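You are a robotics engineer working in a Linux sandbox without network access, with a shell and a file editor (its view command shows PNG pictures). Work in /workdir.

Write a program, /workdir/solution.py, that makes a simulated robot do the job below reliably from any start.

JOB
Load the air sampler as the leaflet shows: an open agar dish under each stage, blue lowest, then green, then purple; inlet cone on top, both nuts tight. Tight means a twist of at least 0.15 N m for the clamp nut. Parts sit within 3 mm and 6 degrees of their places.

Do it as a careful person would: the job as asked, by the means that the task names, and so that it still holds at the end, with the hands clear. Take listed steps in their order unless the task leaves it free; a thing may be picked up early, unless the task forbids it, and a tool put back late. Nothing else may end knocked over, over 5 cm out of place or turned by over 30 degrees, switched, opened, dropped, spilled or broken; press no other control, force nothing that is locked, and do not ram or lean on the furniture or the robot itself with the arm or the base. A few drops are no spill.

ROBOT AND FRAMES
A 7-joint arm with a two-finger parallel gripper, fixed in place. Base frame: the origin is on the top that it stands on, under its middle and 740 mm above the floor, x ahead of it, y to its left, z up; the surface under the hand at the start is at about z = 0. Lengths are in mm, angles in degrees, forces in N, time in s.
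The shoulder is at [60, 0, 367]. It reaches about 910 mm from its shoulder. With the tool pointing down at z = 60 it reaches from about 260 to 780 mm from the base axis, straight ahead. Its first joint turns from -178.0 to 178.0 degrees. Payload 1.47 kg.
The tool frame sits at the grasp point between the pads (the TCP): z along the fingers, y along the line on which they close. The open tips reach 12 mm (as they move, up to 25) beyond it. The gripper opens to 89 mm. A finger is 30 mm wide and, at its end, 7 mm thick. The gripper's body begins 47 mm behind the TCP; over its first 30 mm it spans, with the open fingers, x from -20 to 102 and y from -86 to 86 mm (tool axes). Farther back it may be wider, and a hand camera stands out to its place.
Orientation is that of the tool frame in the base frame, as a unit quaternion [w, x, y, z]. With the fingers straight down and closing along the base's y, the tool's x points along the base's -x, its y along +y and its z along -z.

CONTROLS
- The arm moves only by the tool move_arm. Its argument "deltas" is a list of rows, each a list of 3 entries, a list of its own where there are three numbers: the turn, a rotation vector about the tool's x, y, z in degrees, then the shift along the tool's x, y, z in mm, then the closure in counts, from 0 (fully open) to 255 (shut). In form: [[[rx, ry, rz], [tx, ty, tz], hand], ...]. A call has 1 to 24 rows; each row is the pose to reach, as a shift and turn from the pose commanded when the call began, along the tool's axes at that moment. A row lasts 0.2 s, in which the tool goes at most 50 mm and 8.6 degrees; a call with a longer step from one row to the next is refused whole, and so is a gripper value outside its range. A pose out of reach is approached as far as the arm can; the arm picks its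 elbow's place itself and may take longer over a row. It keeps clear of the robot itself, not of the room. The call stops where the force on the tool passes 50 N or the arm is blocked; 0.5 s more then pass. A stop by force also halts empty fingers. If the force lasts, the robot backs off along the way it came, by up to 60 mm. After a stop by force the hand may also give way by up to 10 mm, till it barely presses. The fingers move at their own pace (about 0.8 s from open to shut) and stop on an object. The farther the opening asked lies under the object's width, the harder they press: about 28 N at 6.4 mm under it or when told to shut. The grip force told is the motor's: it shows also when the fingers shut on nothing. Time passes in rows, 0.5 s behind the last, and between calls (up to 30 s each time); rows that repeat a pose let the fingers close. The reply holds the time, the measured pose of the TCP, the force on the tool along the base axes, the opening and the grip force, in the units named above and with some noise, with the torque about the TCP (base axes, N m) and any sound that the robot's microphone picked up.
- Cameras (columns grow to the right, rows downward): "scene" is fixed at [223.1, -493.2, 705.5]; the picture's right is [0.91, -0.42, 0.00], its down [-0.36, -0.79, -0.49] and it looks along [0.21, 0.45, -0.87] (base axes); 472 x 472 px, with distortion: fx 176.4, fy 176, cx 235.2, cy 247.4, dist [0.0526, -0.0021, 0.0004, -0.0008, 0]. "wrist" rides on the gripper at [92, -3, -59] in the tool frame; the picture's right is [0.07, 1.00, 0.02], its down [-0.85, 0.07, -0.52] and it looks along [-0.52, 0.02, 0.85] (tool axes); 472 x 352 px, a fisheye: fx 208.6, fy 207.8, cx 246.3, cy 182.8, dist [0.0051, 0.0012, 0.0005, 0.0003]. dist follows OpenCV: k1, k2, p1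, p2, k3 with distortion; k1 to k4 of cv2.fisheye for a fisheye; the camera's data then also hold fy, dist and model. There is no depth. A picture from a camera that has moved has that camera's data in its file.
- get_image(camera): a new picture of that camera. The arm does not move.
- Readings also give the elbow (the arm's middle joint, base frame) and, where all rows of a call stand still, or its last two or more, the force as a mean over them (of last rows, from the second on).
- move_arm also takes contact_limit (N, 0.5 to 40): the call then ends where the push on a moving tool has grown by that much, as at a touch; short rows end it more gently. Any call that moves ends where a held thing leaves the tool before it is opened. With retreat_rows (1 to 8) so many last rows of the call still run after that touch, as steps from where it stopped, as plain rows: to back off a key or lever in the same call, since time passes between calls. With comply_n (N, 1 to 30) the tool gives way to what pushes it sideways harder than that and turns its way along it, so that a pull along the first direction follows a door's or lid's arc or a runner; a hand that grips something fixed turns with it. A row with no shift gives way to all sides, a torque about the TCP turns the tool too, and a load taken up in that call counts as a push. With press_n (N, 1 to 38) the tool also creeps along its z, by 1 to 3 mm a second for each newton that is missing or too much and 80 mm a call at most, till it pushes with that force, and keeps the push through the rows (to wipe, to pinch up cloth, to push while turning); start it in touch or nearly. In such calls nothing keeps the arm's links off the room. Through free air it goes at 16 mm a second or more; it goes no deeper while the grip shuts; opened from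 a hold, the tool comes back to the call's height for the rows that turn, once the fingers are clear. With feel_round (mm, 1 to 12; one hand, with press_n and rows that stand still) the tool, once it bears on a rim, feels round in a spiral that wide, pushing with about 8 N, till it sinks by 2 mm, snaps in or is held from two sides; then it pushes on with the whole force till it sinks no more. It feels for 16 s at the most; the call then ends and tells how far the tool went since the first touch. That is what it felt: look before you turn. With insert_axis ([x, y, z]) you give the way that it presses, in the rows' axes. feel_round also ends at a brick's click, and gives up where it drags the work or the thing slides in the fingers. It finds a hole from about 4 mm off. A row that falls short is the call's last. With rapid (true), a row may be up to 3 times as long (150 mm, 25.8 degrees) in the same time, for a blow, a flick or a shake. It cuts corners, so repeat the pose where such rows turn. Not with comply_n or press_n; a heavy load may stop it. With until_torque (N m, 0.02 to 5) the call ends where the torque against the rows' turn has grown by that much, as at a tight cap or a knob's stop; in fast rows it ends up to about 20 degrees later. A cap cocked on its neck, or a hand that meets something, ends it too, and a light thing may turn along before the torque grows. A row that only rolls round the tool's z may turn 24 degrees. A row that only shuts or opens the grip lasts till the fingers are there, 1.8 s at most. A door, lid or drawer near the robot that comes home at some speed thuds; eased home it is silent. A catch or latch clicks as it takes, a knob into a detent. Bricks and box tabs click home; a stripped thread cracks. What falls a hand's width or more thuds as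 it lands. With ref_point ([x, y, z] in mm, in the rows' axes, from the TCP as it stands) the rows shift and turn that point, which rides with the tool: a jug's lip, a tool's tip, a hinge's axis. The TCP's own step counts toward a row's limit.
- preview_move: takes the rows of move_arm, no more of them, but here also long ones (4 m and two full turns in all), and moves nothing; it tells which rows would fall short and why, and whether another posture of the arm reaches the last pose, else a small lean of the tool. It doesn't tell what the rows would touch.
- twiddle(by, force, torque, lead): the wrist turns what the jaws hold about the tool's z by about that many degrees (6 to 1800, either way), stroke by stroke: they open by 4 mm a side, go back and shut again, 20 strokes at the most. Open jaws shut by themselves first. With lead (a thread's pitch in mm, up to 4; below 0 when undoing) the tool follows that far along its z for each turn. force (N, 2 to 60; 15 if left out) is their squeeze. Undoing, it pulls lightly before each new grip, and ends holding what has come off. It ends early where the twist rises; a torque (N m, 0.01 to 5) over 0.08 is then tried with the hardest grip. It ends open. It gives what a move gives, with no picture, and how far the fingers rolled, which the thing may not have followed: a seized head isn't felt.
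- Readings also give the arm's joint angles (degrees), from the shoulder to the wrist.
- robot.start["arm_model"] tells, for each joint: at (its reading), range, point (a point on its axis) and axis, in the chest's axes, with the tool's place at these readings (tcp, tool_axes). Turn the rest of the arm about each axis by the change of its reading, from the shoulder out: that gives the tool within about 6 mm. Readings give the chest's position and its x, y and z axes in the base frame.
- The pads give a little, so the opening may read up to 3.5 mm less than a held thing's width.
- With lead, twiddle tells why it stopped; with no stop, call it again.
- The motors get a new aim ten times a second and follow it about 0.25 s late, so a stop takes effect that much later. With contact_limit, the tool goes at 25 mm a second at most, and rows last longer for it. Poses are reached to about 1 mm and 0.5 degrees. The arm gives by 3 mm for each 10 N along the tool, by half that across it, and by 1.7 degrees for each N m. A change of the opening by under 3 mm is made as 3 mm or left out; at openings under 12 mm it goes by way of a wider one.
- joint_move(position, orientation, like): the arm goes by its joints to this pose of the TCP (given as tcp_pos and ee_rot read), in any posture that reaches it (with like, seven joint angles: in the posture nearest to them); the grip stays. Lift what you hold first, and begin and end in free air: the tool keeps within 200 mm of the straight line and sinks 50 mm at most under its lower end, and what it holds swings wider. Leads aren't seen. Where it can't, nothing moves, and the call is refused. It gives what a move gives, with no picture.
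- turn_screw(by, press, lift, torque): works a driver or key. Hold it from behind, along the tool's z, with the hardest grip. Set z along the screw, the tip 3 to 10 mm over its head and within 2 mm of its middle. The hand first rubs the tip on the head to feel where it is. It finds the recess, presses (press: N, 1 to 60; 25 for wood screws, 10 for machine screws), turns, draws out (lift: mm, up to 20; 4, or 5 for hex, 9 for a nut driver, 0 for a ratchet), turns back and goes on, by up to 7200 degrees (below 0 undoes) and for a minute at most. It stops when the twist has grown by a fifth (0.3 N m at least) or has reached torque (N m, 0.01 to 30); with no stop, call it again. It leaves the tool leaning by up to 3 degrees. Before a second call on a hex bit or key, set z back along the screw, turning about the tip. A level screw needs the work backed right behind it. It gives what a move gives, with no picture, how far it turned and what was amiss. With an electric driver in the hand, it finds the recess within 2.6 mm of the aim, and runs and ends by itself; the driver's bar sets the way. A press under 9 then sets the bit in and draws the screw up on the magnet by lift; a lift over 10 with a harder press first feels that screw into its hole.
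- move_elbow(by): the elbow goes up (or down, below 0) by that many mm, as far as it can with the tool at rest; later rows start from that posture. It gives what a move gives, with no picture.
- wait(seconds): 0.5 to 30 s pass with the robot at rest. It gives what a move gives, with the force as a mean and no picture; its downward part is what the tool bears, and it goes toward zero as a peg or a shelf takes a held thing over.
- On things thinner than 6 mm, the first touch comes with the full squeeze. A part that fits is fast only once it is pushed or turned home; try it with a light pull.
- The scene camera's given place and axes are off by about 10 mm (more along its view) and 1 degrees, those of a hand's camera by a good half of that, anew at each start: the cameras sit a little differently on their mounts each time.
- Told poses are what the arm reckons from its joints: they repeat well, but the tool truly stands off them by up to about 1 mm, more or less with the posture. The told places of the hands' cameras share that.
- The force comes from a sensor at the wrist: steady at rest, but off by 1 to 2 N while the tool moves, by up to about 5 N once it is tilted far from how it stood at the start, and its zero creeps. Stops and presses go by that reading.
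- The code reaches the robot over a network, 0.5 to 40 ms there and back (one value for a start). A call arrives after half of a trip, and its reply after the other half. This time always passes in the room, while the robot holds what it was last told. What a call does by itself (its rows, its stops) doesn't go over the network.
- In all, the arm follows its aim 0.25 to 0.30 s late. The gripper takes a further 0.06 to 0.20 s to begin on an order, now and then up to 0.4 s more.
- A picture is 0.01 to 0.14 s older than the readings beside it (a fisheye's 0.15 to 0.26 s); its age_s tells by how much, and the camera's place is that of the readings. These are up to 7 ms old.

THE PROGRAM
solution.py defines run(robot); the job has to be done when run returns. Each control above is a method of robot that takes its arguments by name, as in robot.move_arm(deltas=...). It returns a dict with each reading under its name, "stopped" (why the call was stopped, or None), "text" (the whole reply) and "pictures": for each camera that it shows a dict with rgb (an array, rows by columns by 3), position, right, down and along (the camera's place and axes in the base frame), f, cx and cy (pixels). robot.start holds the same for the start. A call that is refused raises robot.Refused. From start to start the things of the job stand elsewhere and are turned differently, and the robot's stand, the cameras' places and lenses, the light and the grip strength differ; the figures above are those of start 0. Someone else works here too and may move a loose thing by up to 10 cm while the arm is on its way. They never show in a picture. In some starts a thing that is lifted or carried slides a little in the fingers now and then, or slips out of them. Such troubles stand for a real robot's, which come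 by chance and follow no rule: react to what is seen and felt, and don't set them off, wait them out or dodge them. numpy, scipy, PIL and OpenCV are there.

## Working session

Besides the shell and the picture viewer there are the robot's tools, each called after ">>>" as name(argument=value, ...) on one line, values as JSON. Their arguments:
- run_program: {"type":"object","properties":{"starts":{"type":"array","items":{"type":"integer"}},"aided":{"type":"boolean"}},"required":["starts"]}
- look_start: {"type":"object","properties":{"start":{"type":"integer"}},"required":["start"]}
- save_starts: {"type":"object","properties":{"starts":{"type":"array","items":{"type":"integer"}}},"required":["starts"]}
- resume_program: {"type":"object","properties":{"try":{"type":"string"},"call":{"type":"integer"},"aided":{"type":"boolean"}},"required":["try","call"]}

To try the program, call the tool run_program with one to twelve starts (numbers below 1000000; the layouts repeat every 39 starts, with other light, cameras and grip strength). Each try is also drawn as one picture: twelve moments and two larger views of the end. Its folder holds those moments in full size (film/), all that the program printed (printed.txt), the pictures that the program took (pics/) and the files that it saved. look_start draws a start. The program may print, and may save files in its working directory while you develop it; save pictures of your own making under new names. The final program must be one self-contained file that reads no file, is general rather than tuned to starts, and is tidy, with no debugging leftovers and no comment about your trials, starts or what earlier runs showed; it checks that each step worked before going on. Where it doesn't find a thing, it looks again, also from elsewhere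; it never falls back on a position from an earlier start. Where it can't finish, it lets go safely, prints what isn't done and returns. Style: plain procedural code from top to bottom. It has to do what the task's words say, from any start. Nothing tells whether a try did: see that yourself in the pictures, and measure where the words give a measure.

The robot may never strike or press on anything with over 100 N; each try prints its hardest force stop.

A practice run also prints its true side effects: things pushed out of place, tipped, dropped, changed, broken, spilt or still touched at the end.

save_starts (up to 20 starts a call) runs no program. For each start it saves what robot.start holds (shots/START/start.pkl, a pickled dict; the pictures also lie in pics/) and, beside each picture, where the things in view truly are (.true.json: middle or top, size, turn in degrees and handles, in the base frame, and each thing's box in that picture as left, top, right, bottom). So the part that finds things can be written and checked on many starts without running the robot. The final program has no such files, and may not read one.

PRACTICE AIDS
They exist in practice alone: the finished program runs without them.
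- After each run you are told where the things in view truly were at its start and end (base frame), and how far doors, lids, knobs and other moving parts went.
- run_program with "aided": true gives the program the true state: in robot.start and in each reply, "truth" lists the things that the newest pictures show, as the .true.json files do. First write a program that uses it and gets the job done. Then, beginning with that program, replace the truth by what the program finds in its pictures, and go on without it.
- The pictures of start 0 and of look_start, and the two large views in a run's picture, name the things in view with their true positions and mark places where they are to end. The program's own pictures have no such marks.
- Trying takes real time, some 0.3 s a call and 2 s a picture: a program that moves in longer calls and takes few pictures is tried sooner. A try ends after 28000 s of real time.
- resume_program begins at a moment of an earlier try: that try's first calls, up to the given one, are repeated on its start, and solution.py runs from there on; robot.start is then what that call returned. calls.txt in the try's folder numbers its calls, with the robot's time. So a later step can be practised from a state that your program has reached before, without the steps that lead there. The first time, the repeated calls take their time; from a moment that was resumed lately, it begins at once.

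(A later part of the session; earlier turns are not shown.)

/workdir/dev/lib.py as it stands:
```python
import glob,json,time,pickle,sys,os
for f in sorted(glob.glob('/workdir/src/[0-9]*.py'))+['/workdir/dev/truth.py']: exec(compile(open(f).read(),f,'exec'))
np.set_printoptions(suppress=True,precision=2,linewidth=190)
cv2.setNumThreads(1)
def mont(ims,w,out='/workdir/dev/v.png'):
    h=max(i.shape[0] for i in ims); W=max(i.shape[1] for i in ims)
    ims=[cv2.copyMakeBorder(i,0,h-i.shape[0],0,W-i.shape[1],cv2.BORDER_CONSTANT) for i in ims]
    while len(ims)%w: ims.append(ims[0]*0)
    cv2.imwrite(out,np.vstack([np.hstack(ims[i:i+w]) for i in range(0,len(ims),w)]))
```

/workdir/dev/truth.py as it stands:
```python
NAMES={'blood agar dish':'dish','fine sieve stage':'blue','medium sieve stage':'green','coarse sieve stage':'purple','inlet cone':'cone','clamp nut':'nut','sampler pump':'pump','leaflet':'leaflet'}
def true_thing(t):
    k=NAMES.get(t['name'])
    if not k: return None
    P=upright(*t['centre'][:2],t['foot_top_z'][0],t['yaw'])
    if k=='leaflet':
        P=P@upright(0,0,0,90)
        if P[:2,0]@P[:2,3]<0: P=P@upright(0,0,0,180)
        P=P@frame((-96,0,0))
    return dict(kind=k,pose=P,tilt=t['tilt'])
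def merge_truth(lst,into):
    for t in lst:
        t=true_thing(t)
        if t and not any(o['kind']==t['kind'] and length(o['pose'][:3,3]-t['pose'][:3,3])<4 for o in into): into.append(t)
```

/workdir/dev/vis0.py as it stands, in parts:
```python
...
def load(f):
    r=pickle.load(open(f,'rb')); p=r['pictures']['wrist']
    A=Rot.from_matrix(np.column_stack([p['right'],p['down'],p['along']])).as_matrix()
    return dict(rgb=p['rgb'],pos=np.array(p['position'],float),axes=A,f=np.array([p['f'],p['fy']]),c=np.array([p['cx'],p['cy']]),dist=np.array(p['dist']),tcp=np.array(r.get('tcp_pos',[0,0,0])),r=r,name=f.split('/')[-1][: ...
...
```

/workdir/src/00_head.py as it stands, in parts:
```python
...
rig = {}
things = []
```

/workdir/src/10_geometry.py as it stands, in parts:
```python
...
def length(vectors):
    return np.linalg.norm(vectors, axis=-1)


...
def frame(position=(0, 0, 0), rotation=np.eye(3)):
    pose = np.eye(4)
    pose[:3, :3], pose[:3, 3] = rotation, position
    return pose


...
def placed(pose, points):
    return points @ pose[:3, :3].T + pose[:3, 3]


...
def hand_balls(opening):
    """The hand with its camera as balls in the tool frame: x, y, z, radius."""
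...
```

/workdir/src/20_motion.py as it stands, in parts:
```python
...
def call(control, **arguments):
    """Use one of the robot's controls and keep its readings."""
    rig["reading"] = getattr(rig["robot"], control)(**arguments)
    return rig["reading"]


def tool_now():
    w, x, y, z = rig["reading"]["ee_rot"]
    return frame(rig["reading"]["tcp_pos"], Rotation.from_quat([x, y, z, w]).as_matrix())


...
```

>>> run_program(starts=[1,2,3,6,9,10,12,13,18,22,30,35], aided=true)

```text
start 1: the program ran to its end; ended at 126 s after 110 calls; force stops 0; side effects: none; picture: runs/009_start1/film.png
truly, at the start (base frame, mm): blood agar dish middle [300.0, 347.0, -1.0], turned 119.0 degrees; fine sieve stage middle [394.0, -23.0, 5.0], turned -62.0 degrees; blood agar dish middle [85.0, 550.0, -1.0], turned 132.0 degrees; medium sieve stage middle [191.0, -289.0, 5.0], turned -118.0 degrees; blood agar dish middle [238.0, 423.0, -1.0], turned 70.0 degrees; coarse sieve stage middle [174.0, -5.0, 5.0], turned -59.0 degrees; inlet cone middle [373.0, -223.0, 18.0], turned -71.0 degrees; clamp nut middle [231.0, 548.0, 1.0], turned -67.0 degrees; clamp nut middle [331.0, 535.0, 1.0], turned -22.0 degrees; sampler pump middle [306.0, 169.0, 71.0], turned -73.0 degrees; leaflet middle [504.0, 211.0, 125.0], turned -73.0 degrees
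truly, at the end (base frame, mm): blood agar dish middle [300.0, 347.0, -1.0], turned 119.0 degrees; fine sieve stage middle [394.0, -23.0, 5.0], turned -62.0 degrees; blood agar dish middle [85.0, 550.0, -1.0], turned 132.0 degrees; medium sieve stage middle [191.0, -289.0, 5.0], turned -118.0 degrees; blood agar dish middle [238.0, 423.0, -1.0], turned 70.0 degrees; coarse sieve stage middle [174.0, -5.0, 5.0], turned -59.0 degrees; inlet cone middle [373.0, -223.0, 18.0], turned -71.0 degrees; clamp nut middle [231.0, 548.0, 1.0], turned -67.0 degrees; clamp nut middle [331.0, 535.0, 1.0], turned -22.0 degrees; sampler pump middle [306.0, 169.0, 71.0], turned -73.0 degrees

start 2: the program ran to its end; ended at 124 s after 107 calls; force stops 0; side effects: none; picture: runs/009_start2/film.png
truly, at the start (base frame, mm): blood agar dish middle [485.0, -288.0, -2.0], turned -7.0 degrees; fine sieve stage middle [170.0, -218.0, 3.0], turned -159.0 degrees; blood agar dish middle [620.0, -189.0, -2.0], turned -151.0 degrees; medium sieve stage middle [-99.0, -200.0, 3.0], turned 165.0 degrees; blood agar dish middle [708.0, -223.0, -2.0], turned 172.0 degrees; coarse sieve stage middle [185.0, -400.0, 3.0], turned -30.0 degrees; inlet cone middle [-7.0, -334.0, 16.0], turned 169.0 degrees; clamp nut middle [594.0, -239.0, 0.0], turned -149.0 degrees; clamp nut middle [451.0, 3.0, 0.0], turned -78.0 degrees; leaflet middle [405.0, -527.0, 124.0], turned -167.0 degrees; sampler pump middle [320.0, -302.0, 70.0], turned -126.0 degrees
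truly, at the end (base frame, mm): blood agar dish middle [485.0, -288.0, -2.0], turned -7.0 degrees; fine sieve stage middle [170.0, -218.0, 3.0], turned -159.0 degrees; blood agar dish middle [620.0, -189.0, -2.0], turned -151.0 degrees; medium sieve stage middle [-99.0, -200.0, 3.0], turned 165.0 degrees; blood agar dish middle [708.0, -223.0, -2.0], turned 172.0 degrees; coarse sieve stage middle [185.0, -400.0, 3.0], turned -30.0 degrees; inlet cone middle [-7.0, -334.0, 16.0], turned 169.0 degrees; clamp nut middle [594.0, -239.0, 0.0], turned -149.0 degrees; clamp nut middle [451.0, 3.0, 0.0], turned -78.0 degrees; sampler pump middle [320.0, -302.0, 70.0], turned -126.0 degrees

start 3: the program ran to its end; ended at 125 s after 108 calls; force stops 0; side effects: none; picture: runs/009_start3/film.png
truly, at the start (base frame, mm): blood agar dish middle [663.0, 96.0, -2.0], turned 17.0 degrees; fine sieve stage middle [367.0, -227.0, 4.0], turned -12.0 degrees; blood agar dish middle [422.0, 263.0, -2.0], turned 171.0 degrees; medium sieve stage middle [303.0, -110.0, 4.0], turned -163.0 degrees; blood agar dish middle [707.0, 309.0, -2.0], turned 61.0 degrees; coarse sieve stage middle [480.0, -126.0, 4.0], turned 73.0 degrees; inlet cone middle [292.0, -352.0, 17.0], turned 126.0 degrees; clamp nut middle [634.0, 269.0, 0.0], turned -80.0 degrees; clamp nut middle [369.0, 147.0, 0.0], turned -163.0 degrees; sampler pump middle [432.0, 29.0, 70.0], turned -136.0 degrees; leaflet middle [656.0, -188.0, 125.0], turned -129.0 degrees
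truly, at the end (base frame, mm): blood agar dish middle [663.0, 96.0, -2.0], turned 17.0 degrees; fine sieve stage middle [367.0, -227.0, 4.0], turned -12.0 degrees; blood agar dish middle [422.0, 263.0, -2.0], turned 171.0 degrees; medium sieve stage middle [303.0, -110.0, 4.0], turned -163.0 degrees; blood agar dish middle [707.0, 309.0, -2.0], turned 61.0 degrees; coarse sieve stage middle [480.0, -126.0, 4.0], turned 73.0 degrees; inlet cone middle [292.0, -352.0, 17.0], turned 126.0 degrees; clamp nut middle [634.0, 269.0, 0.0], turned -80.0 degrees; clamp nut middle [369.0, 147.0, 0.0], turned -163.0 degrees; sampler pump middle [432.0, 29.0, 70.0], turned -136.0 degrees

start 6: the program ran to its end; ended at 133 s after 112 calls; force stops 0; side effects: none; picture: runs/009_start6/film.png
truly, at the start (base frame, mm): blood agar dish middle [283.0, 171.0, 4.0], turned -145.0 degrees; fine sieve stage middle [356.0, -211.0, 10.0], turned -51.0 degrees; blood agar dish middle [400.0, 215.0, 4.0], turned -20.0 degrees; medium sieve stage middle [592.0, -22.0, 10.0], turned -66.0 degrees; blood agar dish middle [523.0, 72.0, 4.0], turned 56.0 degrees; coarse sieve stage middle [472.0, -155.0, 10.0], turned -19.0 degrees; inlet cone middle [586.0, -224.0, 23.0], turned -107.0 degrees; clamp nut middle [141.0, 37.0, 6.0], turned 160.0 degrees; clamp nut middle [326.0, 384.0, 6.0], turned 88.0 degrees; sampler pump middle [371.0, 59.0, 76.0], turned -40.0 degrees
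truly, at the end (base frame, mm): blood agar dish middle [283.0, 171.0, 4.0], turned -145.0 degrees; blood agar dish middle [400.0, 215.0, 4.0], turned -20.0 degrees; medium sieve stage middle [592.0, -22.0, 10.0], turned -66.0 degrees; blood agar dish middle [523.0, 72.0, 4.0], turned 56.0 degrees; coarse sieve stage middle [472.0, -155.0, 10.0], turned -19.0 degrees; inlet cone middle [586.0, -224.0, 23.0], turned -107.0 degrees; clamp nut middle [141.0, 37.0, 6.0], turned 160.0 degrees; clamp nut middle [326.0, 384.0, 6.0], turned 88.0 degrees; sampler pump middle [371.0, 59.0, 76.0], turned -40.0 degrees; reagent jar middle [227.0, 702.0, 49.0], turned -20.0 degrees; leaflet middle [655.0, 190.0, 131.0], turned -52.0 degrees

start 9: the program ran to its end; ended at 110 s after 97 calls; force stops 0; side effects: none; picture: runs/009_start9/film.png
truly, at the start (base frame, mm): blood agar dish middle [423.0, 132.0, -2.0], turned 168.0 degrees; fine sieve stage middle [270.0, -334.0, 4.0], turned -136.0 degrees; blood agar dish middle [601.0, -24.0, -2.0], turned 53.0 degrees; medium sieve stage middle [410.0, -35.0, 4.0], turned 14.0 degrees; blood agar dish middle [668.0, -125.0, -2.0], turned -75.0 degrees; coarse sieve stage middle [-127.0, -270.0, 4.0], turned 83.0 degrees; inlet cone middle [138.0, -344.0, 17.0], turned 27.0 degrees; clamp nut middle [389.0, -284.0, 0.0], turned 50.0 degrees; clamp nut middle [582.0, 79.0, 0.0], turned 14.0 degrees; sampler pump middle [287.0, -192.0, 70.0], turned -145.0 degrees
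truly, at the end (base frame, mm): blood agar dish middle [423.0, 132.0, -2.0], turned 168.0 degrees; fine sieve stage middle [270.0, -334.0, 4.0], turned -136.0 degrees; blood agar dish middle [601.0, -24.0, -2.0], turned 53.0 degrees; medium sieve stage middle [410.0, -35.0, 4.0], turned 14.0 degrees; blood agar dish middle [668.0, -125.0, -2.0], turned -75.0 degrees; coarse sieve stage middle [-127.0, -270.0, 4.0], turned 83.0 degrees; inlet cone middle [138.0, -344.0, 17.0], turned 27.0 degrees; clamp nut middle [389.0, -284.0, 0.0], turned 50.0 degrees; clamp nut middle [582.0, 79.0, 0.0], turned 14.0 degrees; sampler pump middle [287.0, -192.0, 70.0], turned -145.0 degrees

start 10: the program ran to its end; ended at 124 s after 108 calls; force stops 0; side effects: none; picture: runs/009_start10/film.png
truly, at the start (base frame, mm): blood agar dish middle [471.0, 505.0, 3.0], turned 31.0 degrees; fine sieve stage middle [286.0, -89.0, 9.0], turned -123.0 degrees; blood agar dish middle [339.0, 632.0, 3.0], turned 162.0 degrees; medium sieve stage middle [131.0, 192.0, 9.0], turned 109.0 degrees; blood agar dish middle [489.0, 235.0, 3.0], turned 36.0 degrees; coarse sieve stage middle [365.0, 71.0, 9.0], turned -38.0 degrees; inlet cone middle [589.0, 12.0, 22.0], turned 175.0 degrees; clamp nut middle [296.0, 430.0, 5.0], turned 87.0 degrees; clamp nut middle [454.0, 282.0, 5.0], turned -72.0 degrees
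truly, at the end (base frame, mm): blood agar dish middle [471.0, 505.0, 3.0], turned 31.0 degrees; fine sieve stage middle [286.0, -89.0, 9.0], turned -123.0 degrees; blood agar dish middle [339.0, 632.0, 3.0], turned 162.0 degrees; medium sieve stage middle [131.0, 192.0, 9.0], turned 109.0 degrees; blood agar dish middle [489.0, 235.0, 3.0], turned 36.0 degrees; coarse sieve stage middle [365.0, 71.0, 9.0], turned -38.0 degrees; inlet cone middle [589.0, 12.0, 22.0], turned 175.0 degrees; clamp nut middle [296.0, 430.0, 5.0], turned 87.0 degrees; clamp nut middle [454.0, 282.0, 5.0], turned -72.0 degrees; sampler pump middle [362.0, 279.0, 75.0], turned -89.0 degrees
REFUSED first [-84.6 -56.8  51.8 130.3  41.2  92.3 132.2]

start 12: the program ran to its end; ended at 87 s after 80 calls; force stops 0; side effects: none; picture: runs/009_start12/film.png
truly, at the start (base frame, mm): blood agar dish middle [373.0, 221.0, 3.0], turned -113.0 degrees; fine sieve stage middle [159.0, -225.0, 8.0], turned -117.0 degrees; blood agar dish middle [72.0, 297.0, 3.0], turned 78.0 degrees; medium sieve stage middle [396.0, 117.0, 8.0], turned -66.0 degrees; blood agar dish middle [252.0, 458.0, 3.0], turned -42.0 degrees; coarse sieve stage middle [314.0, -317.0, 8.0], turned -10.0 degrees; inlet cone middle [318.0, -140.0, 21.0], turned 58.0 degrees; clamp nut middle [154.0, 153.0, 5.0], turned 131.0 degrees; clamp nut middle [300.0, 403.0, 5.0], turned -39.0 degrees; leaflet middle [555.0, 36.0, 129.0], turned -90.0 degrees; sampler pump middle [280.0, 9.0, 75.0], turned -74.0 degrees
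truly, at the end (base frame, mm): blood agar dish middle [373.0, 221.0, 3.0], turned -113.0 degrees; fine sieve stage middle [159.0, -225.0, 8.0], turned -117.0 degrees; blood agar dish middle [72.0, 297.0, 3.0], turned 78.0 degrees; medium sieve stage middle [396.0, 117.0, 8.0], turned -66.0 degrees; blood agar dish middle [252.0, 458.0, 3.0], turned -42.0 degrees; coarse sieve stage middle [314.0, -317.0, 8.0], turned -10.0 degrees; inlet cone middle [318.0, -140.0, 21.0], turned 58.0 degrees; clamp nut middle [154.0, 153.0, 5.0], turned 131.0 degrees; clamp nut middle [300.0, 403.0, 5.0], turned -39.0 degrees; sampler pump middle [280.0, 9.0, 75.0], turned -74.0 degrees

start 13: the program ran to its end; ended at 132 s after 109 calls; force stops 0; side effects: none; picture: runs/009_start13/film.png
truly, at the start (base frame, mm): blood agar dish middle [539.0, 25.0, -2.0], turned 84.0 degrees; fine sieve stage middle [395.0, -3.0, 3.0], turned -131.0 degrees; blood agar dish middle [764.0, 96.0, -2.0], turned -65.0 degrees; medium sieve stage middle [184.0, -232.0, 3.0], turned -110.0 degrees; blood agar dish middle [619.0, -15.0, -2.0], turned 174.0 degrees; coarse sieve stage middle [368.0, -209.0, 3.0], turned -166.0 degrees; inlet cone middle [157.0, -399.0, 16.0], turned 144.0 degrees; clamp nut middle [585.0, 160.0, 0.0], turned 10.0 degrees; clamp nut middle [671.0, 67.0, 0.0], turned -172.0 degrees
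truly, at the end (base frame, mm): blood agar dish middle [539.0, 25.0, -2.0], turned 84.0 degrees; fine sieve stage middle [395.0, -3.0, 3.0], turned -131.0 degrees; blood agar dish middle [764.0, 96.0, -2.0], turned -65.0 degrees; medium sieve stage middle [184.0, -232.0, 3.0], turned -110.0 degrees; blood agar dish middle [619.0, -15.0, -2.0], turned 174.0 degrees; coarse sieve stage middle [368.0, -209.0, 3.0], turned -166.0 degrees; inlet cone middle [157.0, -399.0, 16.0], turned 144.0 degrees; clamp nut middle [585.0, 160.0, 0.0], turned 10.0 degrees; clamp nut middle [671.0, 67.0, 0.0], turned -172.0 degrees; sampler pump middle [525.0, -150.0, 69.0], turned -153.0 degrees

start 18: the program ran to its end; ended at 126 s after 106 calls; force stops 0; side effects: none; picture: runs/009_start18/film.png
truly, at the start (base frame, mm): blood agar dish middle [538.0, 3.0, 1.0], turned 22.0 degrees; fine sieve stage middle [330.0, -249.0, 6.0], turned 36.0 degrees; blood agar dish middle [598.0, 241.0, 1.0], turned -150.0 degrees; medium sieve stage middle [287.0, -145.0, 6.0], turned 94.0 degrees; blood agar dish middle [577.0, 434.0, 1.0], turned -102.0 degrees; coarse sieve stage middle [53.0, -212.0, 6.0], turned 178.0 degrees; inlet cone middle [191.0, -282.0, 19.0], turned -132.0 degrees; clamp nut middle [775.0, 143.0, 3.0], turned 126.0 degrees; clamp nut middle [556.0, 178.0, 3.0], turned -82.0 degrees; leaflet middle [605.0, -215.0, 127.0], turned -129.0 degrees; sampler pump middle [407.0, -32.0, 72.0], turned -170.0 degrees
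truly, at the end (base frame, mm): blood agar dish middle [538.0, 3.0, 1.0], turned 22.0 degrees; fine sieve stage middle [330.0, -249.0, 6.0], turned 36.0 degrees; blood agar dish middle [598.0, 241.0, 1.0], turned -150.0 degrees; medium sieve stage middle [287.0, -145.0, 6.0], turned 94.0 degrees; blood agar dish middle [577.0, 434.0, 1.0], turned -102.0 degrees; coarse sieve stage middle [53.0, -212.0, 6.0], turned 178.0 degrees; inlet cone middle [191.0, -282.0, 19.0], turned -132.0 degrees; clamp nut middle [775.0, 143.0, 3.0], turned 126.0 degrees; clamp nut middle [556.0, 178.0, 3.0], turned -82.0 degrees

start 22: the program ran to its end; ended at 118 s after 104 calls; force stops 0; side effects: none; picture: runs/009_start22/film.png
truly, at the start (base frame, mm): blood agar dish middle [199.0, 281.0, 6.0], turned 102.0 degrees; fine sieve stage middle [142.0, -405.0, 12.0], turned -162.0 degrees; blood agar dish middle [452.0, 278.0, 6.0], turned -33.0 degrees; medium sieve stage middle [419.0, -64.0, 12.0], turned -92.0 degrees; blood agar dish middle [440.0, 127.0, 6.0], turned -57.0 degrees; coarse sieve stage middle [239.0, -262.0, 12.0], turned 64.0 degrees; inlet cone middle [351.0, -392.0, 25.0], turned 49.0 degrees; clamp nut middle [319.0, 217.0, 8.0], turned -117.0 degrees; clamp nut middle [326.0, 120.0, 8.0], turned 135.0 degrees; leaflet middle [613.0, -69.0, 132.0], turned -97.0 degrees; sampler pump middle [308.0, -51.0, 78.0], turned -97.0 degrees
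truly, at the end (base frame, mm): blood agar dish middle [199.0, 281.0, 6.0], turned 102.0 degrees; fine sieve stage middle [142.0, -405.0, 12.0], turned -162.0 degrees; blood agar dish middle [452.0, 278.0, 6.0], turned -33.0 degrees; medium sieve stage middle [419.0, -64.0, 12.0], turned -92.0 degrees; blood agar dish middle [440.0, 127.0, 6.0], turned -57.0 degrees; coarse sieve stage middle [239.0, -262.0, 12.0], turned 64.0 degrees; inlet cone middle [351.0, -392.0, 25.0], turned 49.0 degrees; clamp nut middle [319.0, 217.0, 8.0], turned -117.0 degrees; clamp nut middle [326.0, 120.0, 8.0], turned 135.0 degrees; sampler pump middle [308.0, -51.0, 78.0], turned -97.0 degrees

start 30: the program ran to its end; ended at 122 s after 107 calls; force stops 0; side effects: none; picture: runs/009_start30/film.png
truly, at the start (base frame, mm): blood agar dish middle [392.0, 460.0, -3.0], turned -150.0 degrees; fine sieve stage middle [185.0, -118.0, 2.0], turned -132.0 degrees; blood agar dish middle [395.0, 577.0, -3.0], turned -99.0 degrees; medium sieve stage middle [329.0, 25.0, 2.0], turned 70.0 degrees; blood agar dish middle [303.0, 488.0, -3.0], turned 82.0 degrees; coarse sieve stage middle [107.0, 207.0, 2.0], turned -139.0 degrees; inlet cone middle [339.0, -183.0, 15.0], turned -60.0 degrees; clamp nut middle [318.0, 583.0, -1.0], turned 103.0 degrees; clamp nut middle [216.0, 382.0, -1.0], turned 99.0 degrees; sampler pump middle [344.0, 301.0, 68.0], turned -97.0 degrees; leaflet middle [627.0, 251.0, 123.0], turned -91.0 degrees
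truly, at the end (base frame, mm): blood agar dish middle [392.0, 460.0, -3.0], turned -150.0 degrees; fine sieve stage middle [185.0, -118.0, 2.0], turned -132.0 degrees; blood agar dish middle [395.0, 577.0, -3.0], turned -99.0 degrees; medium sieve stage middle [329.0, 25.0, 2.0], turned 70.0 degrees; blood agar dish middle [303.0, 488.0, -3.0], turned 82.0 degrees; coarse sieve stage middle [107.0, 207.0, 2.0], turned -139.0 degrees; inlet cone middle [339.0, -183.0, 15.0], turned -60.0 degrees; clamp nut middle [318.0, 583.0, -1.0], turned 103.0 degrees; clamp nut middle [216.0, 382.0, -1.0], turned 99.0 degrees; sampler pump middle [344.0, 301.0, 68.0], turned -97.0 degrees

start 35: the program ran to its end; ended at 123 s after 107 calls; force stops 0; side effects: none; picture: runs/009_start35/film.png
truly, at the start (base frame, mm): blood agar dish middle [668.0, 324.0, 0.0], turned -47.0 degrees; fine sieve stage middle [307.0, 166.0, 6.0], turned 4.0 degrees; blood agar dish middle [717.0, 100.0, 0.0], turned 51.0 degrees; medium sieve stage middle [381.0, -72.0, 6.0], turned -143.0 degrees; blood agar dish middle [478.0, 414.0, 0.0], turned -75.0 degrees; coarse sieve stage middle [190.0, 16.0, 6.0], turned -36.0 degrees; inlet cone middle [462.0, -208.0, 19.0], turned -96.0 degrees; clamp nut middle [823.0, 316.0, 2.0], turned 139.0 degrees; clamp nut middle [727.0, 190.0, 2.0], turned -21.0 degrees; leaflet middle [816.0, -41.0, 126.0], turned -134.0 degrees; sampler pump middle [606.0, 118.0, 72.0], turned -98.0 degrees
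truly, at the end (base frame, mm): blood agar dish middle [668.0, 324.0, 0.0], turned -47.0 degrees; fine sieve stage middle [307.0, 166.0, 6.0], turned 4.0 degrees; blood agar dish middle [717.0, 100.0, 0.0], turned 51.0 degrees; medium sieve stage middle [381.0, -72.0, 6.0], turned -143.0 degrees; blood agar dish middle [478.0, 414.0, 0.0], turned -75.0 degrees; coarse sieve stage middle [190.0, 16.0, 6.0], turned -36.0 degrees; inlet cone middle [462.0, -208.0, 19.0], turned -96.0 degrees; clamp nut middle [823.0, 316.0, 2.0], turned 139.0 degrees; clamp nut middle [727.0, 190.0, 2.0], turned -21.0 degrees; sampler pump middle [606.0, 118.0, 72.0], turned -98.0 degrees
SEEN ['dish', 'blue', 'dish', 'green', 'dish', 'purple', 'cone', 'nut', 'nut', 'pump']
```

```bash
cd /workdir/dev; python3 - <<'E'
from lib import *
ims=[]
for d in sorted(glob.glob('../runs/009_*'),key=lambda d:int(d.split('start')[1])):
    L=pickle.load(open(d+'/log.pkl','rb')); T=[]
    for l in L: merge_truth(l['truth'],T)
    p=[t for t in T if t['kind']=='pump'][0]['pose'][:3,3]
    l=min(L[6:11],key=lambda l:length(l['tool'][:3,3]-p)); im=np.ascontiguousarray(l['pic']['rgb'][...,::-1]); cv2.putText(im,d.split('start')[1],(3,14),0,.5,(0,255,255)); ims.append(im)
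mont(ims,4)
E
```

```text
(no output)
```

View /workdir/dev/v.png

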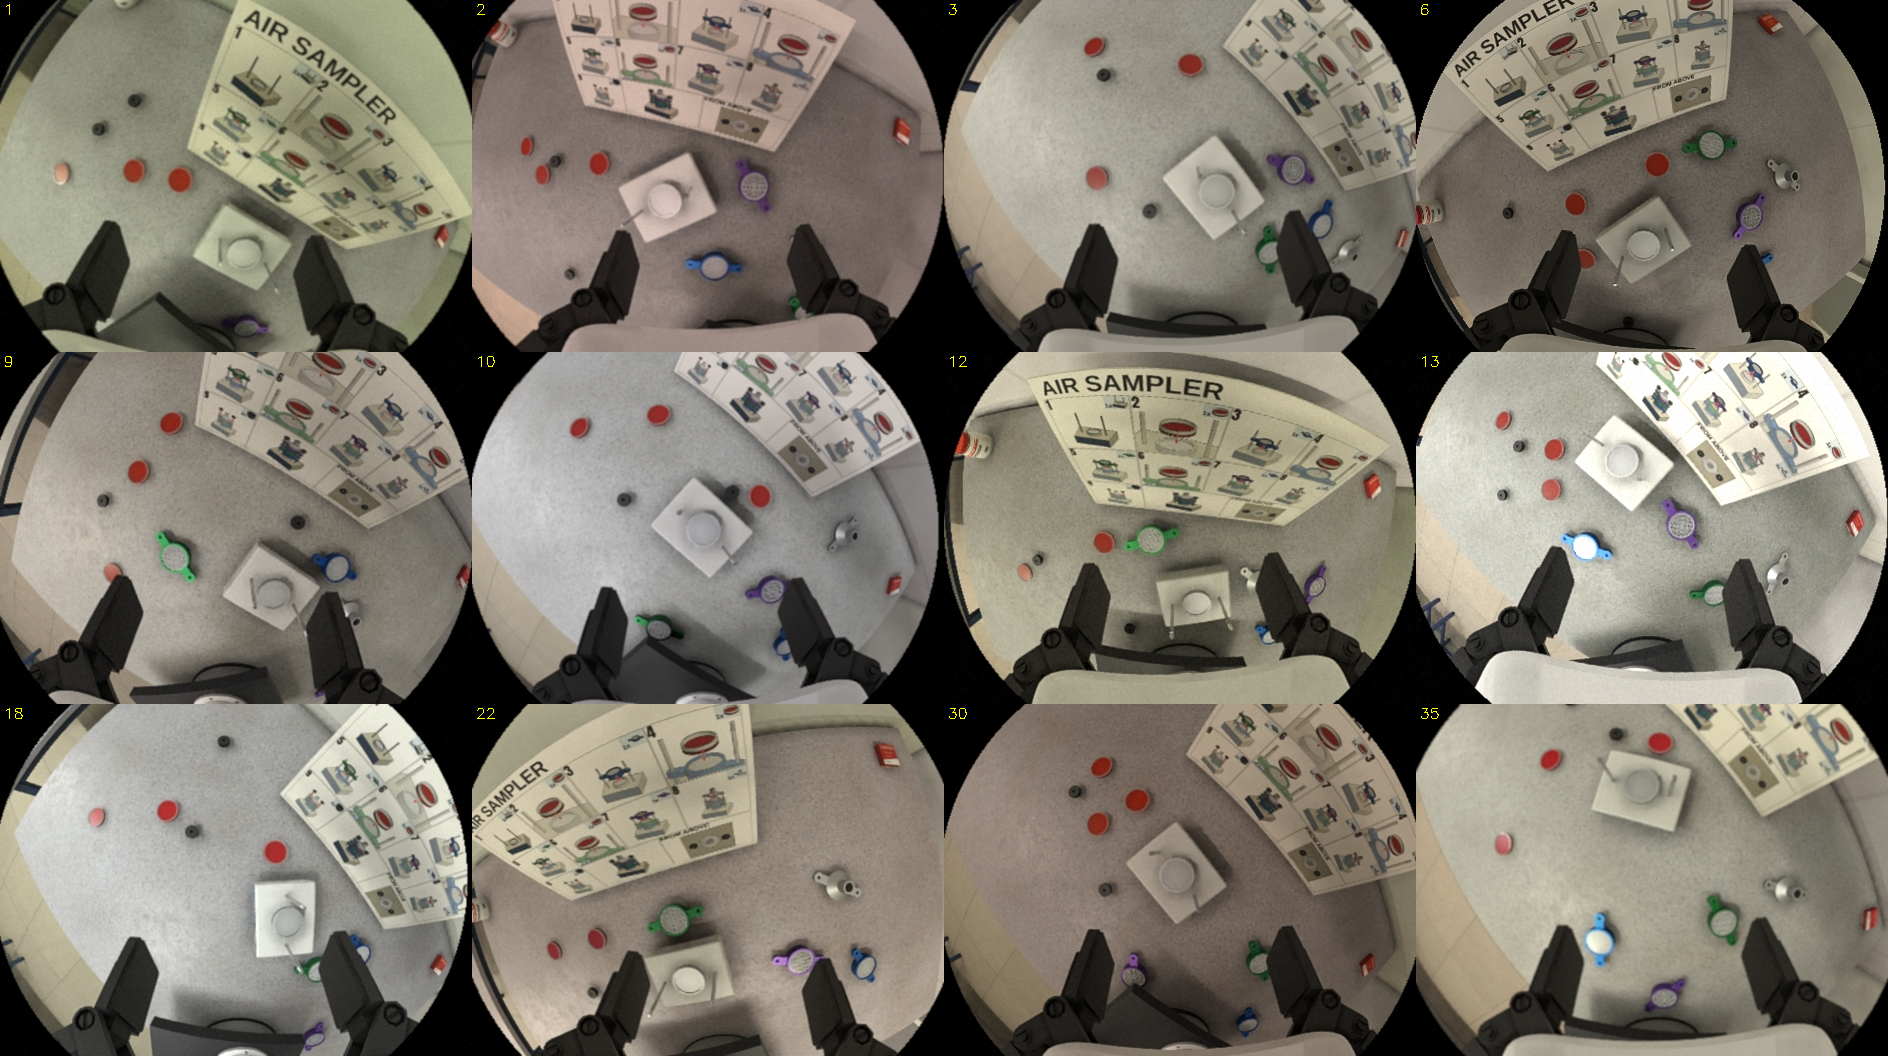

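```bash
cd /workdir && cat > src/30_camera.py <<'E'


# ---------------------------------------------------------------- the wrist camera

def look():
    """Let the arm come to rest and take a picture."""
    call("wait", seconds=0.5)
    return make_view(rig["robot"].get_image(camera="wrist")["pictures"]["wrist"], tool_now(), rig["reading"]["opening"])


def make_view(picture, tool, opening):
    """A picture balanced to a grey table, with its camera's data and a mask of what the hand leaves free."""
    axes = Rotation.from_matrix(np.column_stack([picture["right"], picture["down"], picture["along"]])).as_matrix()
    view = {"told": frame(picture["position"], axes), "tool": tool, "opening": opening, "lens": list(picture["dist"][:4]),
            "focus": np.array([picture["f"], picture["fy"]]), "middle": np.array([picture["cx"], picture["cy"]])}
    rgb = np.asarray(picture["rgb"], np.float32)
    lit = (cv2.blur(rgb.max(2), (5, 5)) > 14).astype(np.uint8)
    inside = cv2.fillConvexPoly(0 * lit, cv2.convexHull(cv2.findNonZero(lit)), 1)
    view["inside"] = cv2.erode(inside, np.ones((7, 7)), borderValue=0).astype(np.float32)
    view["free"] = view["inside"].copy()
    for ball in hand_balls(opening):
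        centre = placed(tool, ball[:3])
        if ball[2] > -100 and abs(ball[0]) < 30:
            size = 3 + 1.15 * view["focus"][0] * ball[3] / length(centre - view["told"][:3, 3])
            cv2.circle(view["free"], pixels(view, centre).astype(int).tolist(), int(size), 0, -1)
    view["rgb"] = rgb / np.median(rgb[view["free"] > 0], axis=0)
    view["soft"] = cv2.GaussianBlur(view["rgb"], (0, 0), 0.7)
    return view


def camera(view):
    """Where the camera truly was: its told pose, set right by the calibration of its mount."""
    return view["told"] @ rig["mount"]


def pixels(view, points):
    local = placed(np.linalg.inv(camera(view)), points)
    off_axis = np.hypot(local[..., 0], local[..., 1]) + 1e-9
    angle = np.arctan2(off_axis, local[..., 2])
    radius = angle * np.polyval(view["lens"][::-1] + [1], angle * angle)
    return local[..., :2] * (radius / off_axis)[..., None] * view["focus"] + view["middle"]


def sample(image, where, how=cv2.INTER_LINEAR):
    return cv2.remap(image, where.astype(np.float32), None, how)
E
cat >> dev/lib.py <<'E'
def runs(pat='0*'):
    return sorted([d for d in glob.glob(f'/workdir/runs/{pat}') if os.path.exists(d+'/log.pkl')],key=lambda d:int(d.split('start')[1]))
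def load(d):
    rig.update(mount=frame(),table=-5,held=None); things.clear()
    L=pickle.load(open(d+'/log.pkl','rb')); T=[]; V=[]
    for l in L:
        if l['tag']=='survey' : merge_truth(l['truth'],T)
        else: merge_truth([t for t in l['truth'] if t['name']=='leaflet'],T)
        v=make_view(l['pic'],l['tool'],l['opening']); v.update(tag=l['tag'],raw=l['pic']['rgb'],truth=l['truth'],log=l); V.append(v)
    return V,T
def bgr(v,g=1): return np.ascontiguousarray(np.clip(255*(v['rgb'][...,::-1]*.55)**g,0,255).astype(np.uint8))
E
cd dev; python3 - <<'E'
from lib import *
oth={}; H={k:[] for k in('dish','blue','green','purple','nut','table')}; ims=[]
for d in runs():
    V,T=load(d)
    for v in V:
        for t in v['truth']:
            if t['name'] not in NAMES: oth[t['name']]=(t['size'],t['foot_top_z'],T[0]['pose'][2,3])
        c=np.log(v['soft']+.08); a=c[...,0]-c[...,1]; b=c[...,2]-(c[...,0]+c[...,1])/2; sat=np.hypot(a,b); hue=np.degrees(np.arctan2(b,a))
        H['table'].append((0,np.percentile(sat[v['free']>0],70)))
        for t in T:
            if t['kind'] in('dish','blue','green','purple'):
                P=placed(t['pose'],np.array([[x,y,5] for x in(-8,0,8) for y in(-8,0,8)] if t['kind']=='dish' else [[s*x,y,17] for s in(1,-1) for x in(32,36,40,44) for y in(-6,-3,0,3,6)],float)); u=pixels(v,P)
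                if sample(v['free'],u[None]).min()>.5 and length(P[0]-v['told'][:3,3])<480 and (v['told'][2,3])/length(P[0]-v['told'][:3,3])>.75:
                    u=u.astype(int); s=sat[u[:,1],u[:,0]]; i=np.argsort(s)[int(len(s)*.7)]; H[t['kind']].append((hue[u[i,1],u[i,0]],s[i]))
    v=V[-1]; im=bgr(v); im[v['free']==0]//=2; im[v['free']==0,2]+=80; ims.append(im)
print(oth)
for k,h in H.items():
    if h: h=np.array(h); h[:,0]=(h[:,0]+90)%360-90; print(k,len(h),np.percentile(h,[1,5,50,95,99],axis=0).T)
mont(ims[:8],4)
E
```

```text
{'cover slip carton': ([55.0, 55.0, 22.0], [-6.0, 16.0], np.float64(-6.0)), 'reagent jar cap': ([53.0, 53.0, 18.0], [88.0, 106.0], np.float64(0.0)), 'reagent jar': ([66.0, 66.0, 103.0], [0.0, 103.0], np.float64(0.0))}
dish 178 [[-41.34 -39.94 -32.13 -16.12 -15.21]
 [  0.2    0.53   1.18   1.38   1.46]]
blue 80 [[120.61 122.52 125.27 130.77 133.6 ]
 [  0.68   0.84   1.01   1.14   1.23]]
green 80 [[176.96 177.66 182.75 189.19 191.39]
 [  0.67   0.71   0.82   1.03   1.04]]
purple 70 [[53.84 54.22 57.38 62.57 63.27]
 [ 0.32  0.5   0.59  0.65  0.66]]
table 323 [[0.   0.   0.   0.   0.  ]
 [0.02 0.02 0.03 0.07 0.09]]
```

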